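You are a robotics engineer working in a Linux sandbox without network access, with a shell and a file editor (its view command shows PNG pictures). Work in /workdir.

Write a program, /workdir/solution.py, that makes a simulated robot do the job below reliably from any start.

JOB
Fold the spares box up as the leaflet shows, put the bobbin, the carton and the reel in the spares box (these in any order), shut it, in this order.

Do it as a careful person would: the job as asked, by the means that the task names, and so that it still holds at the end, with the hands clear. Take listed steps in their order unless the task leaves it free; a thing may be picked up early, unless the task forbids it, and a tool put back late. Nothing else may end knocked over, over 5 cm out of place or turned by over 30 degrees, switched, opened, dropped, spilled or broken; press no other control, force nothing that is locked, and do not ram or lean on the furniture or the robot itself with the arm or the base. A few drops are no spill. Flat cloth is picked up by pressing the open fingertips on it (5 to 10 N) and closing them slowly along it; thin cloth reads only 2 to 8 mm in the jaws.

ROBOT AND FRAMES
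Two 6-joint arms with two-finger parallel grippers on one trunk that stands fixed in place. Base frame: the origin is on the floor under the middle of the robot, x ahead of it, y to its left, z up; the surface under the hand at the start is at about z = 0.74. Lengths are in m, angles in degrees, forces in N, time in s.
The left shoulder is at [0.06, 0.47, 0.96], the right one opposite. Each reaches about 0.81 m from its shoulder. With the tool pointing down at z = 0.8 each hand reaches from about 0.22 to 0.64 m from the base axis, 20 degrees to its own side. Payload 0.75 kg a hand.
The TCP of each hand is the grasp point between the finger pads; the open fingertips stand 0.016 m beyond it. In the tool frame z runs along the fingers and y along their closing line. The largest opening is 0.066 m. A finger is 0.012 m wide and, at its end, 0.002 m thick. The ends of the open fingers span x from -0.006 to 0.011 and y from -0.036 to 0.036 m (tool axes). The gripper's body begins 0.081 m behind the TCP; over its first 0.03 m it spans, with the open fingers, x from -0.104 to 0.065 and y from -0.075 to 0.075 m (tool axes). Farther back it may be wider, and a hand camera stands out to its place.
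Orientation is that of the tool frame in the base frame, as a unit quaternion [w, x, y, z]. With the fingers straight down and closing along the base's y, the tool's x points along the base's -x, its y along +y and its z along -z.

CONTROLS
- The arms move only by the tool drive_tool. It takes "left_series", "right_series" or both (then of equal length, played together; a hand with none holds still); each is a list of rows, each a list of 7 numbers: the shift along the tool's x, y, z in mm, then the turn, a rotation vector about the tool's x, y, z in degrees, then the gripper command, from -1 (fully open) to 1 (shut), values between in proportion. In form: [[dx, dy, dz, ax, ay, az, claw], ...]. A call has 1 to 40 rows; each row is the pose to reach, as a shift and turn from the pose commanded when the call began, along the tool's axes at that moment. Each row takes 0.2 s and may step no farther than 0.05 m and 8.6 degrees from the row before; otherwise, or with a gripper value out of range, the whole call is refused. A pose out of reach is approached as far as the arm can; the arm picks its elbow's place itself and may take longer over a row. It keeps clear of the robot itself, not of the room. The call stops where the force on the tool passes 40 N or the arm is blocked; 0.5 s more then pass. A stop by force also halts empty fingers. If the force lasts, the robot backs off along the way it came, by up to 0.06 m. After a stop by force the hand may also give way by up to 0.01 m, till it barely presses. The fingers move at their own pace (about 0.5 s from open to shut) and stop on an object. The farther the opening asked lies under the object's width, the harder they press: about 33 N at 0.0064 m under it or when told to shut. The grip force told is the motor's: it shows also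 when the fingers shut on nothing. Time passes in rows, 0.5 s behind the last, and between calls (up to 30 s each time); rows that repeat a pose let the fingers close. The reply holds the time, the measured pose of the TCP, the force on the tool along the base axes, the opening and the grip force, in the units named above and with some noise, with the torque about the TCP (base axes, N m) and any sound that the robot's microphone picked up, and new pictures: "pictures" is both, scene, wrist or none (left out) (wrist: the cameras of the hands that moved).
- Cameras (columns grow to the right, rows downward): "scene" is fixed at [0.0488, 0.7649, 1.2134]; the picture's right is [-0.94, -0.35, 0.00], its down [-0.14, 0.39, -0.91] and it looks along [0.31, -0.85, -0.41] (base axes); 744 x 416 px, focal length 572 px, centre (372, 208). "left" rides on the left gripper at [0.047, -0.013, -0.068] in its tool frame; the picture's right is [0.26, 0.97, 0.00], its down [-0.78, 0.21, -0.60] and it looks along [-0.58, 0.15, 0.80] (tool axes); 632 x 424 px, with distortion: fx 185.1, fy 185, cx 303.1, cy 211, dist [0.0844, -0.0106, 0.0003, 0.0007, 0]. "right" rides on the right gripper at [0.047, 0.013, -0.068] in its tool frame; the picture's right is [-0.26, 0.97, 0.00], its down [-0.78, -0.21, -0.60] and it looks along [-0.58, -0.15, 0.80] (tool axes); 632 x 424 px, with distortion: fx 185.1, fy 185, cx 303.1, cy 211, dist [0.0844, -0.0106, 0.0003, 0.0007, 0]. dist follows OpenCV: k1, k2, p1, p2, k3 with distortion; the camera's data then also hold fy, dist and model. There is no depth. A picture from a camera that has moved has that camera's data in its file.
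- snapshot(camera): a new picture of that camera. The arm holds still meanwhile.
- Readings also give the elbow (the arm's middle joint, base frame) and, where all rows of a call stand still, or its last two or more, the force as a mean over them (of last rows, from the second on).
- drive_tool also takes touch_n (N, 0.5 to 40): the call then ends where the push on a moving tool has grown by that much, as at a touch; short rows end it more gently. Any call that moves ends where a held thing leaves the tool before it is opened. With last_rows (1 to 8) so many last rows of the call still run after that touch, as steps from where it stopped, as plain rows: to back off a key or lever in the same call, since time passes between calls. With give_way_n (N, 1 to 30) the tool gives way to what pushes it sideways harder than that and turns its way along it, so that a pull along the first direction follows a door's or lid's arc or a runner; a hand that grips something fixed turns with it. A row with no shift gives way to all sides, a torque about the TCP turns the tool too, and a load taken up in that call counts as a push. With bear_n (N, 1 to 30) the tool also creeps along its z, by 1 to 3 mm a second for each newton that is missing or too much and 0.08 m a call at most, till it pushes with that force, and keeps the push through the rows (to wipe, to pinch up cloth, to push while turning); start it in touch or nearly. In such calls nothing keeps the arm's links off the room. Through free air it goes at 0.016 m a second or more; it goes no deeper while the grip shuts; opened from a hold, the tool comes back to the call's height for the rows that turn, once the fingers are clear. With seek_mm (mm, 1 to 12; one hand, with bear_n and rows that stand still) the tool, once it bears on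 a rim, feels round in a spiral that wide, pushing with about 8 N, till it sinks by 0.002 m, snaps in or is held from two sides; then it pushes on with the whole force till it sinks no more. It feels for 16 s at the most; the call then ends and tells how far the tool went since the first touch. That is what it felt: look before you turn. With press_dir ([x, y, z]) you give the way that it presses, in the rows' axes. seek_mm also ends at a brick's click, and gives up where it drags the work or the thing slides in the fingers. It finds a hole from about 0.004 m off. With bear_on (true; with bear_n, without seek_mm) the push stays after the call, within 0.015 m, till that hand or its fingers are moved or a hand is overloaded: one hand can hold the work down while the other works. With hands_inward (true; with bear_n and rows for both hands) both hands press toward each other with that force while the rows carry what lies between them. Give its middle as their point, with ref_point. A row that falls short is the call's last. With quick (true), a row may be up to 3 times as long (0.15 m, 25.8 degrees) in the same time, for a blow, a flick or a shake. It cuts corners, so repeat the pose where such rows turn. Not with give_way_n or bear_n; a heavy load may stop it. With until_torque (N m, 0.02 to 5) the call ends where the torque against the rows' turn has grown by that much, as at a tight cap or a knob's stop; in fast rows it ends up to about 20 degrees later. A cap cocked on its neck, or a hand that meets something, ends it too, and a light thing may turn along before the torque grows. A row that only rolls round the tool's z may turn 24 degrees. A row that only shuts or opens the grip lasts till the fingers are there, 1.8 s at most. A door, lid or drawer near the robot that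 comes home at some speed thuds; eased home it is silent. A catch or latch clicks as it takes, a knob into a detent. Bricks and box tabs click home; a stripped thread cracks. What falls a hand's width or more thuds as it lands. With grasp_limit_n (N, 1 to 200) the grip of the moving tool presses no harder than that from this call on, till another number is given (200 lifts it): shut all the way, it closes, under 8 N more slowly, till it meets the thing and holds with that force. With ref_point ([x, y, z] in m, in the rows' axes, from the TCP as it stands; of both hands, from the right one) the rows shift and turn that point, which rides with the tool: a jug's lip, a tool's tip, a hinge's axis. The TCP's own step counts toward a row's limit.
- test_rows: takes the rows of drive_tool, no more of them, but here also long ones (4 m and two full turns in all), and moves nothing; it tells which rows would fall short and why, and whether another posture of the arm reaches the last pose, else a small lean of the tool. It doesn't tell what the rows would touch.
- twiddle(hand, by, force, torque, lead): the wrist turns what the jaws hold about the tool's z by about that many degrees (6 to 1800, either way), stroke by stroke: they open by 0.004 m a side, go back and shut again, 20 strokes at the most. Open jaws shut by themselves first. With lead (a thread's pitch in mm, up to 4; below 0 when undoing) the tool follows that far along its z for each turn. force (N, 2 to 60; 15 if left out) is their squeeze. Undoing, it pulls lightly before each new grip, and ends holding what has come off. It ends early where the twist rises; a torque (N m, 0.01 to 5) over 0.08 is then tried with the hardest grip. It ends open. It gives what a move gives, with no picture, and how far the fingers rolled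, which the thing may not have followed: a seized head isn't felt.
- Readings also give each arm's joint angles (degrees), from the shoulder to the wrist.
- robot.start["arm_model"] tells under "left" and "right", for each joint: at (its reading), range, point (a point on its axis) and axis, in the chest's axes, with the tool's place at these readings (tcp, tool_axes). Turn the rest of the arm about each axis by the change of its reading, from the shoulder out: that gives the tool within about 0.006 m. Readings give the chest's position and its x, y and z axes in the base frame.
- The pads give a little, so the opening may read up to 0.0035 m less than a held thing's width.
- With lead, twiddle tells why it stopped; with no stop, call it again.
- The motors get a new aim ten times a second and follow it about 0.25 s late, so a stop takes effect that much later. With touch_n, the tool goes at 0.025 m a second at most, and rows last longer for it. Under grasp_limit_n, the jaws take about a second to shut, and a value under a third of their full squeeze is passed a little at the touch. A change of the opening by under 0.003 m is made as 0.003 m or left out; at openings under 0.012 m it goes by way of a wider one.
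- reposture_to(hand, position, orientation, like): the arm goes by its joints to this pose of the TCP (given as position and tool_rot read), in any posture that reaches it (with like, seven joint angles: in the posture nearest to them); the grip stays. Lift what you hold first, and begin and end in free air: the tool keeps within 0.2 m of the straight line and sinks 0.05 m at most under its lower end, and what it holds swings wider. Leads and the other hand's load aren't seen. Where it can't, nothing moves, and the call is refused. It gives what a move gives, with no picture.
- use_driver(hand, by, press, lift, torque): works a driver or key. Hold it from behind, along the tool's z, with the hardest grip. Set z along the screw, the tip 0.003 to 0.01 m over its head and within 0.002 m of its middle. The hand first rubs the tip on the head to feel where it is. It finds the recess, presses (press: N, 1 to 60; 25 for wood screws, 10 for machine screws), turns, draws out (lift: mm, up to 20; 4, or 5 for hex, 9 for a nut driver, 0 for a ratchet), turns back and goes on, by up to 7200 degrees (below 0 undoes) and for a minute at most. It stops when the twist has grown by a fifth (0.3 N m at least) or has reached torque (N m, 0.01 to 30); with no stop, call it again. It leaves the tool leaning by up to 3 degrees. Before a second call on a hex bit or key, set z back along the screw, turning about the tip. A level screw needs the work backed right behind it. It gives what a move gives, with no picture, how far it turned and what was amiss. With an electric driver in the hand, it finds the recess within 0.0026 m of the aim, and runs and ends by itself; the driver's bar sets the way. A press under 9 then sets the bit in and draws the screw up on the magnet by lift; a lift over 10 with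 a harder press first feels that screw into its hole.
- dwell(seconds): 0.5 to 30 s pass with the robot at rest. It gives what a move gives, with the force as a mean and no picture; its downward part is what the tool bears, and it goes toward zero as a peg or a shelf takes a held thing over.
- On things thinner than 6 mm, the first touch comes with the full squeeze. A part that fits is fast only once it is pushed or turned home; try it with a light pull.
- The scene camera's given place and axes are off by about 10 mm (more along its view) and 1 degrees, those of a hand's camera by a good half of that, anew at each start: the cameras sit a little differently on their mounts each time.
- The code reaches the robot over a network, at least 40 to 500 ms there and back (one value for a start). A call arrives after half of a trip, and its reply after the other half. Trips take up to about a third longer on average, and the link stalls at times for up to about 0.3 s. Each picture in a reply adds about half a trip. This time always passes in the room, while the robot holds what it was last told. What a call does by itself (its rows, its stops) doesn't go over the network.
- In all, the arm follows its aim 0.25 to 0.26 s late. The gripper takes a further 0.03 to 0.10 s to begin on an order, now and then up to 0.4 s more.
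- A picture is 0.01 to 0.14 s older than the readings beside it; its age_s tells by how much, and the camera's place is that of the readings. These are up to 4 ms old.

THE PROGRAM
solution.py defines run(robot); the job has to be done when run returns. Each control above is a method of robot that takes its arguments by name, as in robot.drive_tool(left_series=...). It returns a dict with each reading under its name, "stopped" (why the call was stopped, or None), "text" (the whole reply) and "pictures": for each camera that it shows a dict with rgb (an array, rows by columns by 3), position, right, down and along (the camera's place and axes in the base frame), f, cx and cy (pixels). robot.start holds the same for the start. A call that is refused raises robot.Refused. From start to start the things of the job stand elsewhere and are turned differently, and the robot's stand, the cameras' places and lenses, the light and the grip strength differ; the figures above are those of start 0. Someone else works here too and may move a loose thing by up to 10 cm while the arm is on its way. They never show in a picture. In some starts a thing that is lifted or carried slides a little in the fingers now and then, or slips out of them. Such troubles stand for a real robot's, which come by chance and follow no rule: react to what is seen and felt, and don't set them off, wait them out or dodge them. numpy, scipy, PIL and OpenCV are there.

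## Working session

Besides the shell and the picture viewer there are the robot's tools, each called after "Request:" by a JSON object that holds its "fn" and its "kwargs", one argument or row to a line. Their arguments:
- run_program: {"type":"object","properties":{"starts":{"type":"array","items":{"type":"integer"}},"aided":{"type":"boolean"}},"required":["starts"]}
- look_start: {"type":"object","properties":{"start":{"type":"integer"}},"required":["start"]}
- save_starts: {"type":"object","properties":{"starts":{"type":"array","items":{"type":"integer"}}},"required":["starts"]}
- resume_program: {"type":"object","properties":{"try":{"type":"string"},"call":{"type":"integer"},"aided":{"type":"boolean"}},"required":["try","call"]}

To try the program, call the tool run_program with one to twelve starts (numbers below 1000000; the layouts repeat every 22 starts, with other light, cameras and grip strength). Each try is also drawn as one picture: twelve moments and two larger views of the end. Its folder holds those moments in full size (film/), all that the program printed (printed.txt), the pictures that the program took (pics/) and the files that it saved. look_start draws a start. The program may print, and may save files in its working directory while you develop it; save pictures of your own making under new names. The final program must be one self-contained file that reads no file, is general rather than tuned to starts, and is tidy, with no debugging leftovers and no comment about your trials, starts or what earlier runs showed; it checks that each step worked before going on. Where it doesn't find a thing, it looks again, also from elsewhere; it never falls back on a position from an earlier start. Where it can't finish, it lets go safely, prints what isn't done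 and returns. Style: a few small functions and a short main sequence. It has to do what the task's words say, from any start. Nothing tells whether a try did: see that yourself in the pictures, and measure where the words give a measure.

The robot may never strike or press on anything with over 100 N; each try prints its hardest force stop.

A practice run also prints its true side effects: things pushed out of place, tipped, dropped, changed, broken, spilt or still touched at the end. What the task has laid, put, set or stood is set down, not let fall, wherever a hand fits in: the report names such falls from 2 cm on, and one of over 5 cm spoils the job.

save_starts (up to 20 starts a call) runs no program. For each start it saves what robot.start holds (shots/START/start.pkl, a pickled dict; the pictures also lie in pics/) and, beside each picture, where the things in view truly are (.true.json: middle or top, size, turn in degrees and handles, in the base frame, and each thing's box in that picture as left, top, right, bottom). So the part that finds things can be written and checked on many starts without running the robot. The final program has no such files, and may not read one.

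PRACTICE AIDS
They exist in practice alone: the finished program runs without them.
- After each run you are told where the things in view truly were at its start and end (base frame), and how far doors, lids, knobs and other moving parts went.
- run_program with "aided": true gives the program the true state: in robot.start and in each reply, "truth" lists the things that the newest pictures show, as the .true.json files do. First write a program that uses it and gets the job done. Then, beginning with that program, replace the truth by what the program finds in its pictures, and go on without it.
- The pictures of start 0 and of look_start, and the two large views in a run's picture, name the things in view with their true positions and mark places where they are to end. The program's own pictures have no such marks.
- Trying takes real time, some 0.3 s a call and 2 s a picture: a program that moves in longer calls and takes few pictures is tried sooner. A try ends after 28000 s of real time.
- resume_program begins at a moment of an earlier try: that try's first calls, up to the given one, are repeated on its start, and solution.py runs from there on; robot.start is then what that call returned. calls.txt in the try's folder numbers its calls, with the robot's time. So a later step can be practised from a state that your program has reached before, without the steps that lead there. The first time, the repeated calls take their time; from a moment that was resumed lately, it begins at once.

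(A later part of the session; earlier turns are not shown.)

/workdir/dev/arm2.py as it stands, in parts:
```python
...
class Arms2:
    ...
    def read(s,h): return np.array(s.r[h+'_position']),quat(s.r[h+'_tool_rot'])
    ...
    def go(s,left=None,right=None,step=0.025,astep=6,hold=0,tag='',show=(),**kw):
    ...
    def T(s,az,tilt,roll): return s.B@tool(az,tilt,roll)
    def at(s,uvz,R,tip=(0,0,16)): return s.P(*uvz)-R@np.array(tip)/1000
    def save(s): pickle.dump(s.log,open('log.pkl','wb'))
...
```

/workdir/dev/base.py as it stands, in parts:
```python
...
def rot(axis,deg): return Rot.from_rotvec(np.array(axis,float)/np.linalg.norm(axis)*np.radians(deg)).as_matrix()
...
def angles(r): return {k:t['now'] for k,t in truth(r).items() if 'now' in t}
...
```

Request:
{"fn": "run_program", "kwargs": {
  "starts": [20],
  "aided": true
}}

```text
start 20: the program ran to its end; ended at 13 s after 11 calls; force stops 0; side effects: spares is still touched; picture: runs/009_start20/film.png
truly, at the start (base frame, m): spares box middle [0.359, 0.026, 0.741], turned -101.0 degrees; bobbin middle [0.453, 0.191, 0.749], turned -82.0 degrees; spares box inside top [0.361, 0.025, 0.743], turned -101.0 degrees; carton middle [0.53, 0.168, 0.748], turned 8.0 degrees; reel middle [0.463, -0.172, 0.749], turned -161.0 degrees; spares box left side middle [0.378, 0.123, 0.741], turned to -0.0 degrees (shut 90.0, open 0.0); spares box left front ear middle [0.288, 0.14, 0.741], turned to -0.0 degrees (shut 90.0, open 0.0); spares box left back ear middle [0.465, 0.106, 0.741], turned to 0.0 degrees (shut 90.0, open 0.0); spares box right side middle [0.341, -0.072, 0.741], turned to -0.0 degrees (shut 90.0, open 0.0); spares box front wall middle [0.272, 0.042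, 0.741], turned to -0.0 degrees (shut 90.0, open 0.0); spares box right back ear middle [0.428, -0.088, 0.741], turned to 0.0 degrees (shut 90.0, open 0.0); spares box back wall middle [0.447, 0.009, 0.741], turned to -0.0 degrees (shut 90.0, open 0.0); spares box right front ear middle [0.251, -0.055, 0.741], turned to -0.0 degrees (shut 90.0, open 0.0); spares box wall top middle [0.246, 0.047, 0.741], turned to -0.0 degrees (shut 90.0, open 0.0); spares box left lid wing middle [0.549, 0.08, 0.741], turned to 0.0 degrees (shut 90.0, open 0.0); spares box inner wall middle [0.221, 0.052, 0.741], turned to 0.0 degrees (shut 90.0, open 0.0)
truly, at the end (base frame, m): spares box middle [0.36, 0.026, 0.741], turned -101.0 degrees; bobbin middle [0.453, 0.191, 0.749], turned -82.0 degrees; spares box inside top [0.362, 0.025, 0.743], turned -101.0 degrees; carton middle [0.53, 0.168, 0.748], turned 8.0 degrees; reel middle [0.463, -0.172, 0.749], turned -161.0 degrees; spares box left side middle [0.379, 0.123, 0.741], turned to 0.1 degrees (shut 90.0, open 0.0); spares box right side middle [0.342, -0.072, 0.742], turned to 1.2 degrees (shut 90.0, open 0.0); spares box left back ear middle [0.466, 0.107, 0.742], turned to 0.1 degrees (shut 90.0, open 0.0); spares box back wall middle [0.448, 0.009, 0.741], turned to 0.1 degrees (shut 90.0, open 0.0); spares box left front ear middle [0.288, 0.14, 0.742], turned to 0.0 degrees (shut 90.0, open 0.0); spares box right front ear middle [0.252, -0.055, 0.742], turned to -0.0 degrees (shut 90.0, open 0.0); spares box front wall middle [0.273, 0.042, 0.742], turned to 0.0 degrees (shut 90.0, open 0.0); spares box right back ear middle [0.429, -0.088, 0.742], turned to 0.1 degrees (shut 90.0, open 0.0); spares box wall top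 middle [0.247, 0.047, 0.742], turned to -0.0 degrees (shut 90.0, open 0.0); spares box inner wall middle [0.222, 0.051, 0.742], turned to -0.0 degrees (shut 90.0, open 0.0); spares box left lid wing middle [0.55, 0.081, 0.742], turned to -0.0 degrees (shut 90.0, open 0.0)
truly, parts that move: spares box left side turns from 90 (shut) to 0 (open) degrees: -0 at the start, -0 to 0.1 on the way, 0.1 at the end; spares box left front ear turns from 90 (shut) to 0 (open) degrees: -0 at the start, -0 to -0 on the way, 0 at the end; spares box left back ear turns from 90 (shut) to 0 (open) degrees: 0 at the start, 0 to 0.1 on the way, 0.1 at the end; spares box right side turns from 90 (shut) to 0 (open) degrees: -0 at the start, -0 to 1.2 on the way, 1.2 at the end; spares box front wall turns from 90 (shut) to 0 (open) degrees: -0 at the start, -0 to -0 on the way, 0 at the end; spares box right back ear turns from 90 (shut) to 0 (open) degrees: 0 at the start, 0 to 0.1 on the way, 0.1 at the end; spares box back wall turns from 90 (shut) to 0 (open) degrees: -0 at the start, -0 to 0.1 on the way, 0.1 at the end; spares box right front ear turns from 90 (shut) to 0 (open) degrees: -0 at the start, -0 to -0 on the way, -0 at the end
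1  t=3.9 | l p=[ 3.5 59.3 16.2] e=[ 3.5  0.1 -0.9] a=0.4 F=[-3.0, 3.1, 19.8] w=0 | r p=[  -3.  -117.3   73.6] e=[-3.  -2.3  0.1] a=0.5 F=[0.3, 1.2, 1.1] w=66 | box [ 0. -0.  1.] -101 0 {} 
2 down t=5.1 | r p=[  -1.  -119.    32.8] e=[-1.  -4.  -0.7] a=0.8 F=[-8.4, -10.0, 12.7] w=66 | box [ 0. -0.  1.] -101 0 {} 
3 in t=6.4 | r p=[   0.1 -107.    32.9] e=[ 0.1 -0.5 -0.6] a=0.5 F=[-5.0, -14.2, 8.3] w=66 | box [ 0. -0.  1.] -101 0 {} 
4 arc0 t=7.2 | r p=[   0.5 -106.3   33.1] e=[ 0.5  0.  -0.4] a=0.4 F=[-4.5, -14.8, 6.1] w=66 | box [-0.  0.  1.] -101 0 {} 
5 arc5 t=8.2 | r p=[  -1.4 -101.6   43.4] e=[-1.4  4.6  6. ] a=0.7 F=[1.3, 1.6, -3.3] w=66 | box [-0.  0.  1.] -101 0 {'RS': 1} 
6 arc10 t=9.1 | r p=[  -1.7 -101.3   45.5] e=[-1.7  4.3  4.3] a=0.6 F=[-0.6, -0.2, -3.5] w=66 | box [-0.  0.  1.] -101 0 {'RS': 1} 
7 arc15 t=9.9 | r p=[  -2.1 -100.3   49.3] e=[-2.1  4.4  4.2] a=0.7 F=[-0.1, -0.8, -3.3] w=66 | box [-0.  0.  1.] -101 0 {'RS': 1} 
8 arc20 t=10.8 | r p=[ -3.2 -99.6  53.2] e=[-3.2  4.   4.4] a=0.6 F=[0.6, -1.0, -3.6] w=66 | box [-0.  0.  1.] -101 0 {'RS': 1} 
9 arc30 t=11.6 | r p=[ -3.7 -96.8  58. ] e=[-3.7  3.5  2.1] a=0.1 F=[-0.5, -1.1, -3.8] w=66 | box [-0.  0.  1.] -101 0 {'RS': 1} 
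10 arc40 t=12.5 | r p=[ -3.3 -93.5  61.2] e=[-3.3  2.3 -1.2] a=0.2 F=[0.1, -1.1, -2.8] w=66 | box [-0.  0.  1.] -101 0 {'RS': 1} 
11 arc50 t=13.3 | r p=[ -2.6 -88.6  65. ] e=[-2.6  1.6 -3. ] a=0.5 F=[-0.7, -0.9, -2.8] w=66 | box [-0.  0.  1.] -101 0 {'RS': 1}
```

```bash
cd /workdir; ./last 2 0.7; d=$(ls -d runs/* | tail -1); head -13 $d/printed.txt | cut -c1-250
```

```text
runs/009_start20
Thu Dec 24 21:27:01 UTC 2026
1  t=3.9 | l p=[ 3.5 59.3 16.2] e=[ 3.5  0.1 -0.9] a=0.4 F=[-3.0, 3.1, 19.8] w=0 | r p=[  -3.  -117.3   73.6] e=[-3.  -2.3  0.1] a=0.5 F=[0.3, 1.2, 1.1] w=66 | box [ 0. -0.  1.] -101 0 {} 
2 down t=5.1 | r p=[  -1.  -119.    32.8] e=[-1.  -4.  -0.7] a=0.8 F=[-8.4, -10.0, 12.7] w=66 | box [ 0. -0.  1.] -101 0 {} 
3 in t=6.4 | r p=[   0.1 -107.    32.9] e=[ 0.1 -0.5 -0.6] a=0.5 F=[-5.0, -14.2, 8.3] w=66 | box [ 0. -0.  1.] -101 0 {} 
4 arc0 t=7.2 | r p=[   0.5 -106.3   33.1] e=[ 0.5  0.  -0.4] a=0.4 F=[-4.5, -14.8, 6.1] w=66 | box [-0.  0.  1.] -101 0 {} 
5 arc5 t=8.2 | r p=[  -1.4 -101.6   43.4] e=[-1.4  4.6  6. ] a=0.7 F=[1.3, 1.6, -3.3] w=66 | box [-0.  0.  1.] -101 0 {'RS': 1} 
6 arc10 t=9.1 | r p=[  -1.7 -101.3   45.5] e=[-1.7  4.3  4.3] a=0.6 F=[-0.6, -0.2, -3.5] w=66 | box [-0.  0.  1.] -101 0 {'RS': 1} 
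7 arc15 t=9.9 | r p=[  -2.1 -100.3   49.3] e=[-2.1  4.4  4.2] a=0.7 F=[-0.1, -0.8, -3.3] w=66 | box [-0.  0.  1.] -101 0 {'RS': 1} 
8 arc20 t=10.8 | r p=[ -3.2 -99.6  53.2] e=[-3.2  4.   4.4] a=0.6 F=[0.6, -1.0, -3.6] w=66 | box [-0.  0.  1.] -101 0 {'RS': 1} 
9 arc30 t=11.6 | r p=[ -3.7 -96.8  58. ] e=[-3.7  3.5  2.1] a=0.1 F=[-0.5, -1.1, -3.8] w=66 | box [-0.  0.  1.] -101 0 {'RS': 1} 
10 arc40 t=12.5 | r p=[ -3.3 -93.5  61.2] e=[-3.3  2.3 -1.2] a=0.2 F=[0.1, -1.1, -2.8] w=66 | box [-0.  0.  1.] -101 0 {'RS': 1} 
11 arc50 t=13.3 | r p=[ -2.6 -88.6  65. ] e=[-2.6  1.6 -3. ] a=0.5 F=[-0.7, -0.9, -2.8] w=66 | box [-0.  0.  1.] -101 0 {'RS': 1} 
```

```bash
cd /workdir; cat > dev/e3.py <<'E'
DQ={'right':np.array([1.06,.29,.19,-2.72,-1.47,0]),'left':np.array([-.27,-.18,.41,.55,-.1,0])}
def cs(a): return np.cos(np.radians(a)),np.sin(np.radians(a))
def run(robot):
    A=Arms2(robot,DQ); A.o=np.array([.360,.0255,.74]); A.B=rot(Z,-11+.44)
    RL=A.T(-90,35,90)
    tip=(0,-33,16)
    A.go(left=[(A.at((0,50,40),RL),RL,1),(A.at((0,50,4),RL),RL,1),(None,None,1,(0,0,-18))],hold=1)
    for tilt in (10,20,30):
        RR=A.T(90,tilt,-90)
        A.go(right=[(A.at((0,-128,30),RR,tip),RR,-1,(0,0,0)),(A.at((0,-128,10),RR,tip),RR),(A.at((0,-128,0),RR,tip),RR,None,(0,0,-2))],tag='down')
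        A.go(right=[(A.at((0,-121.5,0),RR,tip),RR),(None,None,None,(0,8,-2))],tag='in')
        for a in (0,4,8,15,25,35):
            c,s=cs(a)
            A.go(right=[(A.at((0,-76.3-45*c,45*s),RR,tip),RR,None,(0,8*c,-8*s))],tag='arc%d'%a)
        if angles(A.r)['right side']>20: break
    else: return
    A.go(right=[(A.at((0,-135,35),RR,tip),RR,None,(0,0,0))],tag='back')
    A.go(right=[(None,)],hold=5,tag='wait')
    RC=A.T(90,40,-90); t2=(0,-2,16)
    for goal in (60,90,120,150):
        A.go(right=[(A.at((0,-135,30),RC,t2),RC,1),(A.at((0,-130,0),RC,t2),RC,1)],tag='down')
        path=[(A.at((0,-112,0),RC,t2),RC)]+[(A.at((0,-76.3-36*cs(a)[0],1.5+36*cs(a)[1]),RC,t2),RC) for a in range(10,goal+1,10)]
        A.go(right=path,tag='fold%d'%goal,hold=2)
        A.go(right=[(A.at((0,-76.3-60*cs(goal)[0],70),RC,t2),RC),(A.at((0,-135,70),RC,t2),RC)],tag='back')
        A.go(right=[(None,)],hold=10,tag='wait')
    A.go(right=[(None,)],hold=39,tag='wait',pictures='wrist')
    A.save()
E
./mk dev/base.py dev/kin.py dev/arm2.py dev/e3.py
```

```text
(no output)
```

Request:
{"fn": "run_program", "kwargs": {
  "starts": [20],
  "aided": true
}}

```text
start 20: the program ran to its end; ended at 30 s after 25 calls; force stops 0; side effects: spares is still touched; picture: runs/010_start20/film.png
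truly, at the start (base frame, m): spares box middle [0.359, 0.026, 0.741], turned -101.0 degrees; bobbin middle [0.453, 0.191, 0.749], turned -82.0 degrees; spares box inside top [0.361, 0.025, 0.743], turned -101.0 degrees; carton middle [0.53, 0.168, 0.748], turned 8.0 degrees; reel middle [0.463, -0.172, 0.749], turned -161.0 degrees; spares box left side middle [0.378, 0.123, 0.741], turned to -0.0 degrees (shut 90.0, open 0.0); spares box left front ear middle [0.288, 0.14, 0.741], turned to -0.0 degrees (shut 90.0, open 0.0); spares box left back ear middle [0.465, 0.106, 0.741], turned to 0.0 degrees (shut 90.0, open 0.0); spares box right side middle [0.341, -0.072, 0.741], turned to -0.0 degrees (shut 90.0, open 0.0); spares box front wall middle [0.272, 0.042, 0.741], turned to -0.0 degrees (shut 90.0, open 0.0); spares box right back ear middle [0.428, -0.088, 0.741], turned to 0.0 degrees (shut 90.0, open 0.0); spares box back wall middle [0.447, 0.009, 0.741], turned to -0.0 degrees (shut 90.0, open 0.0); spares box right front ear middle [0.251, -0.055, 0.741], turned to -0.0 degrees (shut 90.0, open 0.0); spares box wall top middle [0.246, 0.047, 0.741], turned to -0.0 degrees (shut 90.0, open 0.0); spares box left lid wing middle [0.549, 0.08, 0.741], turned to 0.0 degrees (shut 90.0, open 0.0); spares box inner wall middle [0.221, 0.052, 0.741], turned to 0.0 degrees (shut 90.0, open 0.0)
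truly, at the end (base frame, m): spares box middle [0.36, 0.026, 0.741], turned -101.0 degrees; bobbin middle [0.453, 0.191, 0.749], turned -82.0 degrees; spares box inside top [0.362, 0.026, 0.743], turned -101.0 degrees; carton middle [0.53, 0.168, 0.748], turned 8.0 degrees; reel middle [0.463, -0.172, 0.749], turned -161.0 degrees; spares box left side middle [0.379, 0.123, 0.741], turned to 0.1 degrees (shut 90.0, open 0.0); spares box right side middle [0.342, -0.072, 0.742], turned to 0.3 degrees (shut 90.0, open 0.0); spares box left back ear middle [0.466, 0.107, 0.742], turned to 0.1 degrees (shut 90.0, open 0.0); spares box back wall middle [0.448, 0.009, 0.741], turned to 0.1 degrees (shut 90.0, open 0.0); spares box right front ear middle [0.252, -0.054, 0.742], turned to -0.0 degrees (shut 90.0, open 0.0); spares box left front ear middle [0.288, 0.14, 0.742], turned to 0.0 degrees (shut 90.0, open 0.0); spares box right back ear middle [0.429, -0.088, 0.742], turned to 0.0 degrees (shut 90.0, open 0.0); spares box front wall middle [0.272, 0.042, 0.742], turned to 0.0 degrees (shut 90.0, open 0.0); spares box wall top middle [0.247, 0.047, 0.742], turned to -0.0 degrees (shut 90.0, open 0.0); spares box inner wall middle [0.222, 0.052, 0.742], turned to -0.0 degrees (shut 90.0, open 0.0); spares box left lid wing middle [0.55, 0.08, 0.742], turned to -0.0 degrees (shut 90.0, open 0.0)
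truly, parts that move: spares box left side turns from 90 (shut) to 0 (open) degrees: -0 at the start, -0 to 0.1 on the way, 0.1 at the end; spares box left front ear turns from 90 (shut) to 0 (open) degrees: -0 at the start, -0 to -0 on the way, 0 at the end; spares box left back ear turns from 90 (shut) to 0 (open) degrees: 0 at the start, 0 to 0.1 on the way, 0.1 at the end; spares box right side turns from 90 (shut) to 0 (open) degrees: -0 at the start, -0 to 7.6 on the way, 0.3 at the end; spares box front wall turns from 90 (shut) to 0 (open) degrees: -0 at the start, -0 to -0 on the way, 0 at the end; spares box right back ear turns from 90 (shut) to 0 (open) degrees: 0 at the start, 0 to 0 on the way, 0 at the end; spares box back wall turns from 90 (shut) to 0 (open) degrees: -0 at the start, -0 to 0.1 on the way, 0.1 at the end; spares box right front ear turns from 90 (shut) to 0 (open) degrees: -0 at the start, -0 to -0 on the way, -0 at the end
{} 
6 arc8 t=10.7 | r p=[ -0.3 -90.2  24.4] e=[-0.3  1.  -3.4] a=0.4 F=[2.2, -3.8, -4.8] w=66 | box [ 0. -0.  1.] -101 0 {'RS': 3} 
7 arc15 t=11.6 | r p=[ -2.4 -84.1  35.9] e=[-2.4  6.   2.7] a=0.8 F=[-1.3, -0.8, -3.4] w=66 | box [ 0. -0.  1.] -101 0 {} 
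8 arc25 t=12.5 | r p=[ -3.3 -82.4  40.5] e=[-3.3  4.9 -0. ] a=0.8 F=[-0.6, -0.1, -3.7] w=66 | box [ 0. -0.  1.] -101 0 {} 
9 arc35 t=13.3 | r p=[ -3.8 -80.5  46.3] e=[-3.8  3.  -1. ] a=0.3 F=[-0.3, -1.6, -4.7] w=66 | box [ 0. -0.  1.] -101 0 {} 
10 down t=14.8 | r p=[  -0.6 -104.1   26.3] e=[-0.6 -1.7 -0.1] a=0.5 F=[-1.5, -1.9, 10.4] w=66 | box [ 0. -0.  1.] -101 0 {} 
11 in t=16.0 | r p=[  0.4 -94.7  26.2] e=[ 0.4  1.3 -0.1] a=0.4 F=[-2.2, -9.7, 5.4] w=66 | box [ 0. -0.  1.] -101 0 {} 
12 arc0 t=16.9 | r p=[  0.4 -94.5  26.2] e=[ 0.4  1.2 -0.1] a=0.4 F=[-6.2, -13.4, 0.8] w=66 | box [ 0. -0.  1.] -101 0 {} 
13 arc4 t=17.8 | r p=[  0.4 -94.6  26.3] e=[ 0.4  1.1 -3.2] a=0.3 F=[-1.3, -6.7, -2.8] w=66 | box [ 0. -0.  1.] -101 0 {} 
14 arc8 t=18.6 | r p=[  0.5 -94.6  28.9] e=[ 0.5  0.7 -3.6] a=0.4 F=[-0.8, -5.7, -5.4] w=66 | box [ 0. -0.  1.] -101 0 {'RS': 4} 
15 arc15 t=19.5 | r p=[  0.6 -94.3  32.1] e=[ 0.6 -0.  -5.8] a=0.4 F=[0.8, -4.6, -6.3] w=66 | box [ 0. -0.  1.] -101 0 {'RS': 8} 
16 arc25 t=20.3 | r p=[ -2.7 -86.9  45. ] e=[-2.7  4.7 -0.3] a=0.5 F=[-0.4, -0.6, -4.0] w=66 | box [ 0. -0.  1.] -101 0 {} 
17 arc35 t=21.2 | r p=[ -2.5 -84.   50.9] e=[-2.5  3.6 -1.2] a=0.5 F=[0.2, -0.8, -2.8] w=66 | box [ 0. -0.  1.] -101 0 {} 
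18 down t=22.7 | r p=[  -0.5 -108.6   31.5] e=[-0.5 -1.1  1.1] a=0.3 F=[0.7, 1.2, 1.9] w=66 | box [ 0. -0.  1.] -101 0 {} 
19 in t=23.9 | r p=[  -0.4 -100.    30.4] e=[-0.4  0.9  0.1] a=0.2 F=[-7.6, -15.4, 6.4] w=66 | box [ 0. -0.  1.] -101 0 {} 
20 arc0 t=24.8 | r p=[ -0.1 -99.6  30.4] e=[-0.1  1.2  0. ] a=0.1 F=[-6.5, -16.7, 7.3] w=66 | box [-0.  0.  1.] -101 0 {} 
21 arc4 t=25.6 | r p=[  0.3 -99.8  30.4] e=[ 0.3  0.8 -3.1] a=0.4 F=[-2.8, -9.1, -3.6] w=66 | box [-0.  0.  1.] -101 0 {} 
22 arc8 t=26.5 | r p=[  0.2 -99.8  32.9] e=[ 0.2  0.5 -3.7] a=0.3 F=[0.9, -7.9, -5.3] w=66 | box [-0.  0.  1.] -101 0 {'RS': 3} 
23 arc15 t=27.4 | r p=[  0.2 -99.5  36.2] e=[ 0.2 -0.3 -5.8] a=0.4 F=[0.3, -6.3, -5.8] w=66 | box [-0.  0.  1.] -101 0 {'RS': 8} 
24 arc25 t=28.5 | r p=[ -1.5 -91.6  50.3] e=[-1.5  5.   0.9] a=0.4 F=[-0.9, -0.6, -3.2] w=66 | box [-0.  0.  1.] -101 0 {} 
25 arc35 t=29.4 | r p=[ -1.7 -89.1  54.3] e=[-1.7  3.5 -1.9] a=0.2 F=[-0.1, -0.1, -2.5] w=66 | box [-0.  0.  1.] -101 0 {}
```

```bash
cd /workdir; d=$(ls -d runs/* | tail -1); head -12 $d/printed.txt | cut -c1-250
```

```text
1  t=3.8 | l p=[ 3.5 59.4 16.2] e=[ 3.5  0.2 -0.9] a=0.3 F=[-1.5, 2.5, 20.3] w=0 | box [-1. -1.  1.] -101 0 {} 
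2 down t=6.9 | r p=[  -1.6 -100.8   20.8] e=[-1.6 -2.6 -0.6] a=0.3 F=[0.6, -0.1, 5.8] w=66 | box [-1. -1.  1.] -101 0 {} 
3 in t=8.2 | r p=[ -0.2 -90.3  22. ] e=[-0.2  1.5  0.5] a=0.3 F=[-6.2, -13.5, 3.0] w=66 | box [ 0. -0.  1.] -101 0 {} 
4 arc0 t=9.0 | r p=[ -0.1 -90.3  22. ] e=[-0.1  1.3  0.5] a=0.5 F=[-4.8, -11.0, 2.3] w=66 | box [ 0. -0.  1.] -101 0 {} 
5 arc4 t=9.9 | r p=[ -0.1 -90.3  22.2] e=[-0.1  1.2 -2.5] a=0.5 F=[-2.4, -7.8, -2.7] w=66 | box [ 0. -0.  1.] -101 0 {} 
6 arc8 t=10.7 | r p=[ -0.3 -90.2  24.4] e=[-0.3  1.  -3.4] a=0.4 F=[2.2, -3.8, -4.8] w=66 | box [ 0. -0.  1.] -101 0 {'RS': 3} 
7 arc15 t=11.6 | r p=[ -2.4 -84.1  35.9] e=[-2.4  6.   2.7] a=0.8 F=[-1.3, -0.8, -3.4] w=66 | box [ 0. -0.  1.] -101 0 {} 
8 arc25 t=12.5 | r p=[ -3.3 -82.4  40.5] e=[-3.3  4.9 -0. ] a=0.8 F=[-0.6, -0.1, -3.7] w=66 | box [ 0. -0.  1.] -101 0 {} 
9 arc35 t=13.3 | r p=[ -3.8 -80.5  46.3] e=[-3.8  3.  -1. ] a=0.3 F=[-0.3, -1.6, -4.7] w=66 | box [ 0. -0.  1.] -101 0 {} 
10 down t=14.8 | r p=[  -0.6 -104.1   26.3] e=[-0.6 -1.7 -0.1] a=0.5 F=[-1.5, -1.9, 10.4] w=66 | box [ 0. -0.  1.] -101 0 {} 
11 in t=16.0 | r p=[  0.4 -94.7  26.2] e=[ 0.4  1.3 -0.1] a=0.4 F=[-2.2, -9.7, 5.4] w=66 | box [ 0. -0.  1.] -101 0 {} 
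12 arc0 t=16.9 | r p=[  0.4 -94.5  26.2] e=[ 0.4  1.2 -0.1] a=0.4 F=[-6.2, -13.4, 0.8] w=66 | box [ 0. -0.  1.] -101 0 {} 
```

```bash
cd /workdir; python3 - <<'E'
s=open('dev/e3.py').read()
s=s.replace("for tilt in (10,20,30):","for tilt,f in ((25,14),(25,20)):").replace("(0,8,-2)","(0,f,-2)").replace("(0,8*c,-8*s)","(0,f*c,0)").replace("(0,4,8,15,25,35)","(0,4,8,12,16,20,25,30,35,45)")
open('dev/e3.py','w').write(s)
E
./mk dev/base.py dev/kin.py dev/arm2.py dev/e3.py
```

```text
(no output)
```

Request:
{"fn": "run_program", "kwargs": {
  "starts": [20],
  "aided": true
}}

```text
start 20: the program ran to its end; ended at 29 s after 25 calls; force stops 0; side effects: spares is still touched; picture: runs/011_start20/film.png
truly, at the start (base frame, m): spares box middle [0.359, 0.026, 0.741], turned -101.0 degrees; bobbin middle [0.453, 0.191, 0.749], turned -82.0 degrees; spares box inside top [0.361, 0.025, 0.743], turned -101.0 degrees; carton middle [0.53, 0.168, 0.748], turned 8.0 degrees; reel middle [0.463, -0.172, 0.749], turned -161.0 degrees; spares box left side middle [0.378, 0.123, 0.741], turned to -0.0 degrees (shut 90.0, open 0.0); spares box left front ear middle [0.288, 0.14, 0.741], turned to -0.0 degrees (shut 90.0, open 0.0); spares box left back ear middle [0.465, 0.106, 0.741], turned to 0.0 degrees (shut 90.0, open 0.0); spares box right side middle [0.341, -0.072, 0.741], turned to -0.0 degrees (shut 90.0, open 0.0); spares box front wall middle [0.272, 0.042, 0.741], turned to -0.0 degrees (shut 90.0, open 0.0); spares box right back ear middle [0.428, -0.088, 0.741], turned to 0.0 degrees (shut 90.0, open 0.0); spares box back wall middle [0.447, 0.009, 0.741], turned to -0.0 degrees (shut 90.0, open 0.0); spares box right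 front ear middle [0.251, -0.055, 0.741], turned to -0.0 degrees (shut 90.0, open 0.0); spares box wall top middle [0.246, 0.047, 0.741], turned to -0.0 degrees (shut 90.0, open 0.0); spares box left lid wing middle [0.549, 0.08, 0.741], turned to 0.0 degrees (shut 90.0, open 0.0); spares box inner wall middle [0.221, 0.052, 0.741], turned to 0.0 degrees (shut 90.0, open 0.0)
truly, at the end (base frame, m): spares box middle [0.361, 0.027, 0.741], turned -101.0 degrees; bobbin middle [0.453, 0.191, 0.749], turned -82.0 degrees; spares box inside top [0.363, 0.027, 0.743], turned -101.0 degrees; carton middle [0.53, 0.168, 0.748], turned 8.0 degrees; reel middle [0.463, -0.172, 0.749], turned -161.0 degrees; spares box left side middle [0.38, 0.125, 0.741], turned to 0.1 degrees (shut 90.0, open 0.0); spares box right side middle [0.342, -0.07, 0.743], turned to 4.7 degrees (shut 90.0, open 0.0); spares box left back ear middle [0.467, 0.107, 0.742], turned to 0.1 degrees (shut 90.0, open 0.0); spares box left front ear middle [0.29, 0.142, 0.742], turned to 0.0 degrees (shut 90.0, open 0.0); spares box back wall middle [0.449, 0.01, 0.741], turned to 0.1 degrees (shut 90.0, open 0.0); spares box front wall middle [0.273, 0.044, 0.742], turned to 0.0 degrees (shut 90.0, open 0.0); spares box right front ear middle [0.252, -0.052, 0.743], turned to -0.0 degrees (shut 90.0, open 0.0); spares box right back ear middle [0.429, -0.087, 0.743], turned to 0.1 degrees (shut 90.0, open 0.0); spares box wall top middle [0.248, 0.049, 0.742], turned to -0.0 degrees (shut 90.0, open 0.0); spares box inner wall middle [0.223, 0.054, 0.742], turned to -0.0 degrees (shut 90.0, open 0.0); spares box left lid wing middle [0.551, 0.081, 0.742], turned to -0.0 degrees (shut 90.0, open 0.0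)
truly, parts that move: spares box left side turns from 90 (shut) to 0 (open) degrees: -0 at the start, -0 to 0.1 on the way, 0.1 at the end; spares box left front ear turns from 90 (shut) to 0 (open) degrees: -0 at the start, -0 to -0 on the way, 0 at the end; spares box left back ear turns from 90 (shut) to 0 (open) degrees: 0 at the start, 0 to 0.1 on the way, 0.1 at the end; spares box right side turns from 90 (shut) to 0 (open) degrees: -0 at the start, -0 to 17.6 on the way, 4.7 at the end; spares box front wall turns from 90 (shut) to 0 (open) degrees: -0 at the start, -0 to -0 on the way, 0 at the end; spares box right back ear turns from 90 (shut) to 0 (open) degrees: 0 at the start, 0 to 0.1 on the way, 0.1 at the end; spares box back wall turns from 90 (shut) to 0 (open) degrees: -0 at the start, -0 to 0.1 on the way, 0.1 at the end; spares box right front ear turns from 90 (shut) to 0 (open) degrees: -0 at the start, -0 to -0 on the way, -0 at the end
0.8 | r p=[  0.3 -96.5  32.7] e=[ 0.3  1.2 -2. ] a=0.6 F=[0.5, -10.6, -4.8] w=66 | box [-0.  0.  1.] -101 0 {'RS': 5} 
7 arc12 t=11.6 | r p=[  0.7 -95.8  37.1] e=[ 0.7  1.4 -0.7] a=0.1 F=[-0.1, -9.7, -5.4] w=66 | box [-0.  0.  1.] -101 0 {'RS': 10} 
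8 arc16 t=12.5 | r p=[ -3.4 -87.1  48.6] e=[-3.4  9.3  7.8] a=1.4 F=[-0.6, 0.0, -2.9] w=66 | box [-0.  0.  1.] -101 0 {} 
9 arc20 t=13.3 | r p=[ -3.2 -84.8  54.8] e=[-3.2 10.7 11. ] a=1.8 F=[0.2, 0.7, -4.4] w=66 | box [-0.  0.  1.] -101 0 {} 
10 arc25 t=14.2 | r p=[ -4.2 -83.8  57.4] e=[-4.2 10.1  9.9] a=1.7 F=[-0.7, -1.3, -4.3] w=66 | box [-0.  0.  1.] -101 0 {} 
11 arc30 t=15.1 | r p=[ -2.9 -81.   60.2] e=[-2.9 11.1  9.3] a=1.9 F=[-1.6, -1.0, -4.0] w=66 | box [-0.  0.  1.] -101 0 {} 
12 arc35 t=15.9 | r p=[ -2.6 -80.3  61.5] e=[-2.6  9.7  7.2] a=1.8 F=[-0.6, -0.4, -4.2] w=66 | box [-0.  0.  1.] -101 0 {} 
13 arc45 t=16.8 | r p=[ -2.4 -76.9  66.4] e=[-2.4  8.   6.1] a=1.4 F=[-0.4, -0.3, -3.8] w=66 | box [-0.  0.  1.] -101 0 {} 
14 down t=18.2 | r p=[   0.5 -107.5   28.2] e=[ 0.5 -2.7 -0.2] a=0.4 F=[0.6, 0.3, 6.9] w=66 | box [-0.  0.  1.] -101 0 {} 
15 in t=20.1 | r p=[ -0.2 -96.5  28.7] e=[-0.2  1.8  0.2] a=0.3 F=[-7.2, -21.4, 2.2] w=66 | box [-0.  0.  1.] -101 0 {} 
16 arc0 t=21.0 | r p=[ -0.2 -96.1  28.8] e=[-0.2  2.   0.4] a=0.4 F=[-4.7, -17.6, 2.1] w=66 | box [-0.  1.  1.] -101 0 {} 
17 arc4 t=21.8 | r p=[  0. -96.  29.] e=[ 0.   2.1 -2.6] a=0.2 F=[-2.6, -15.5, -4.7] w=66 | box [1. 2. 1.] -101 0 {} 
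18 arc8 t=22.7 | r p=[  0.1 -95.1  33.8] e=[ 0.1  2.7 -0.9] a=0.5 F=[-0.8, -17.0, -4.5] w=66 | box [1. 2. 1.] -101 0 {'RS': 6} 
19 arc12 t=23.6 | r p=[ -0.1 -94.6  36.2] e=[-0.1  2.5 -1.6] a=0.3 F=[-2.2, -16.0, -5.3] w=66 | box [1. 2. 1.] -101 0 {'RS': 9} 
20 arc16 t=24.4 | r p=[  0.  -94.2  38.8] e=[ 0.   2.2 -2.1] a=0.2 F=[-2.0, -15.9, -5.7] w=66 | box [1. 2. 1.] -101 0 {'RS': 13} 
21 arc20 t=25.3 | r p=[  0.1 -93.4  42.3] e=[ 0.1  2.  -1.6] a=0.2 F=[-2.6, -15.7, -3.9] w=66 | box [1. 2. 1.] -101 0 {'RS': 18} 
22 arc25 t=26.1 | r p=[ -4.2 -81.5  57.8] e=[-4.2 12.5 10.3] a=2.0 F=[-0.5, 0.1, -1.9] w=66 | box [1. 2. 1.] -101 0 {'RS': 5} 
23 arc30 t=27.0 | r p=[ -3.3 -77.2  62.2] e=[-3.3 14.9 11.3] a=2.3 F=[-1.0, -1.3, -4.1] w=66 | box [1. 2. 1.] -101 0 {'RS': 5} 
24 arc35 t=27.8 | r p=[ -3.5 -76.4  64.1] e=[-3.5 13.6  9.9] a=2.1 F=[0.3, -1.1, -3.5] w=66 | box [1. 2. 1.] -101 0 {'RS': 5} 
25 arc45 t=28.7 | r p=[ -2.8 -72.4  69.1] e=[-2.8 12.5  8.8] a=1.8 F=[-0.7, 0.0, -3.8] w=66 | box [1. 2. 1.] -101 0 {'RS': 5}
```

```bash
cd /workdir; d=$(ls -d runs/* | tail -1); head -16 $d/printed.txt | cut -c1-250; ./last 2 0.8
```

```text
1  t=3.8 | l p=[ 2.7 58.6 16.2] e=[ 2.7 -0.5 -0.9] a=0.2 F=[-2.6, 1.9, 18.5] w=0 | box [-1. -1.  1.] -101 0 {} 
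2 down t=6.7 | r p=[  -1.6 -106.7   28.1] e=[-1.6 -1.9 -0.3] a=0.4 F=[-1.1, -3.7, 8.4] w=66 | box [-1. -1.  1.] -101 0 {} 
3 in t=8.2 | r p=[ -0.  -97.2  28.9] e=[-0.   1.2  0.4] a=0.5 F=[-5.7, -16.4, 2.7] w=66 | box [ 0. -0.  1.] -101 0 {} 
4 arc0 t=9.0 | r p=[  0.1 -96.9  28.9] e=[0.1 1.3 0.4] a=0.4 F=[-4.5, -16.0, 1.8] w=66 | box [-0.  0.  1.] -101 0 {} 
5 arc4 t=9.9 | r p=[  0.3 -96.8  28.9] e=[ 0.3  1.2 -2.6] a=0.4 F=[-2.9, -12.4, -3.9] w=66 | box [-0.  0.  1.] -101 0 {} 
6 arc8 t=10.8 | r p=[  0.3 -96.5  32.7] e=[ 0.3  1.2 -2. ] a=0.6 F=[0.5, -10.6, -4.8] w=66 | box [-0.  0.  1.] -101 0 {'RS': 5} 
7 arc12 t=11.6 | r p=[  0.7 -95.8  37.1] e=[ 0.7  1.4 -0.7] a=0.1 F=[-0.1, -9.7, -5.4] w=66 | box [-0.  0.  1.] -101 0 {'RS': 10} 
8 arc16 t=12.5 | r p=[ -3.4 -87.1  48.6] e=[-3.4  9.3  7.8] a=1.4 F=[-0.6, 0.0, -2.9] w=66 | box [-0.  0.  1.] -101 0 {} 
9 arc20 t=13.3 | r p=[ -3.2 -84.8  54.8] e=[-3.2 10.7 11. ] a=1.8 F=[0.2, 0.7, -4.4] w=66 | box [-0.  0.  1.] -101 0 {} 
10 arc25 t=14.2 | r p=[ -4.2 -83.8  57.4] e=[-4.2 10.1  9.9] a=1.7 F=[-0.7, -1.3, -4.3] w=66 | box [-0.  0.  1.] -101 0 {} 
11 arc30 t=15.1 | r p=[ -2.9 -81.   60.2] e=[-2.9 11.1  9.3] a=1.9 F=[-1.6, -1.0, -4.0] w=66 | box [-0.  0.  1.] -101 0 {} 
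12 arc35 t=15.9 | r p=[ -2.6 -80.3  61.5] e=[-2.6  9.7  7.2] a=1.8 F=[-0.6, -0.4, -4.2] w=66 | box [-0.  0.  1.] -101 0 {} 
13 arc45 t=16.8 | r p=[ -2.4 -76.9  66.4] e=[-2.4  8.   6.1] a=1.4 F=[-0.4, -0.3, -3.8] w=66 | box [-0.  0.  1.] -101 0 {} 
14 down t=18.2 | r p=[   0.5 -107.5   28.2] e=[ 0.5 -2.7 -0.2] a=0.4 F=[0.6, 0.3, 6.9] w=66 | box [-0.  0.  1.] -101 0 {} 
15 in t=20.1 | r p=[ -0.2 -96.5  28.7] e=[-0.2  1.8  0.2] a=0.3 F=[-7.2, -21.4, 2.2] w=66 | box [-0.  0.  1.] -101 0 {} 
16 arc0 t=21.0 | r p=[ -0.2 -96.1  28.8] e=[-0.2  2.   0.4] a=0.4 F=[-4.7, -17.6, 2.1] w=66 | box [-0.  1.  1.] -101 0 {} 
runs/011_start20
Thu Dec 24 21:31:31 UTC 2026Traceback (most recent call last):
  File "/workdir/sheet.py", line 12, in <module>
    sheet(sys.argv[3:],'/workdir/v/s.png',int(sys.argv[1]),float(sys.argv[2]))
    ~~~~~^^^^^^^^^^^^^^^^^^^^^^^^^^^^^^^^^^^^^^^^^^^^^^^^^^^^^^^^^^^^^^^^^^^^^
  File "/workdir/sheet.py", line 5, in sheet
    w=int(max(i.width for i in ims)*scale); h=int(max(i.height for i in ims)*scale)
          ~~~^^^^^^^^^^^^^^^^^^^^^^
ValueError: max() iterable argument is empty
```

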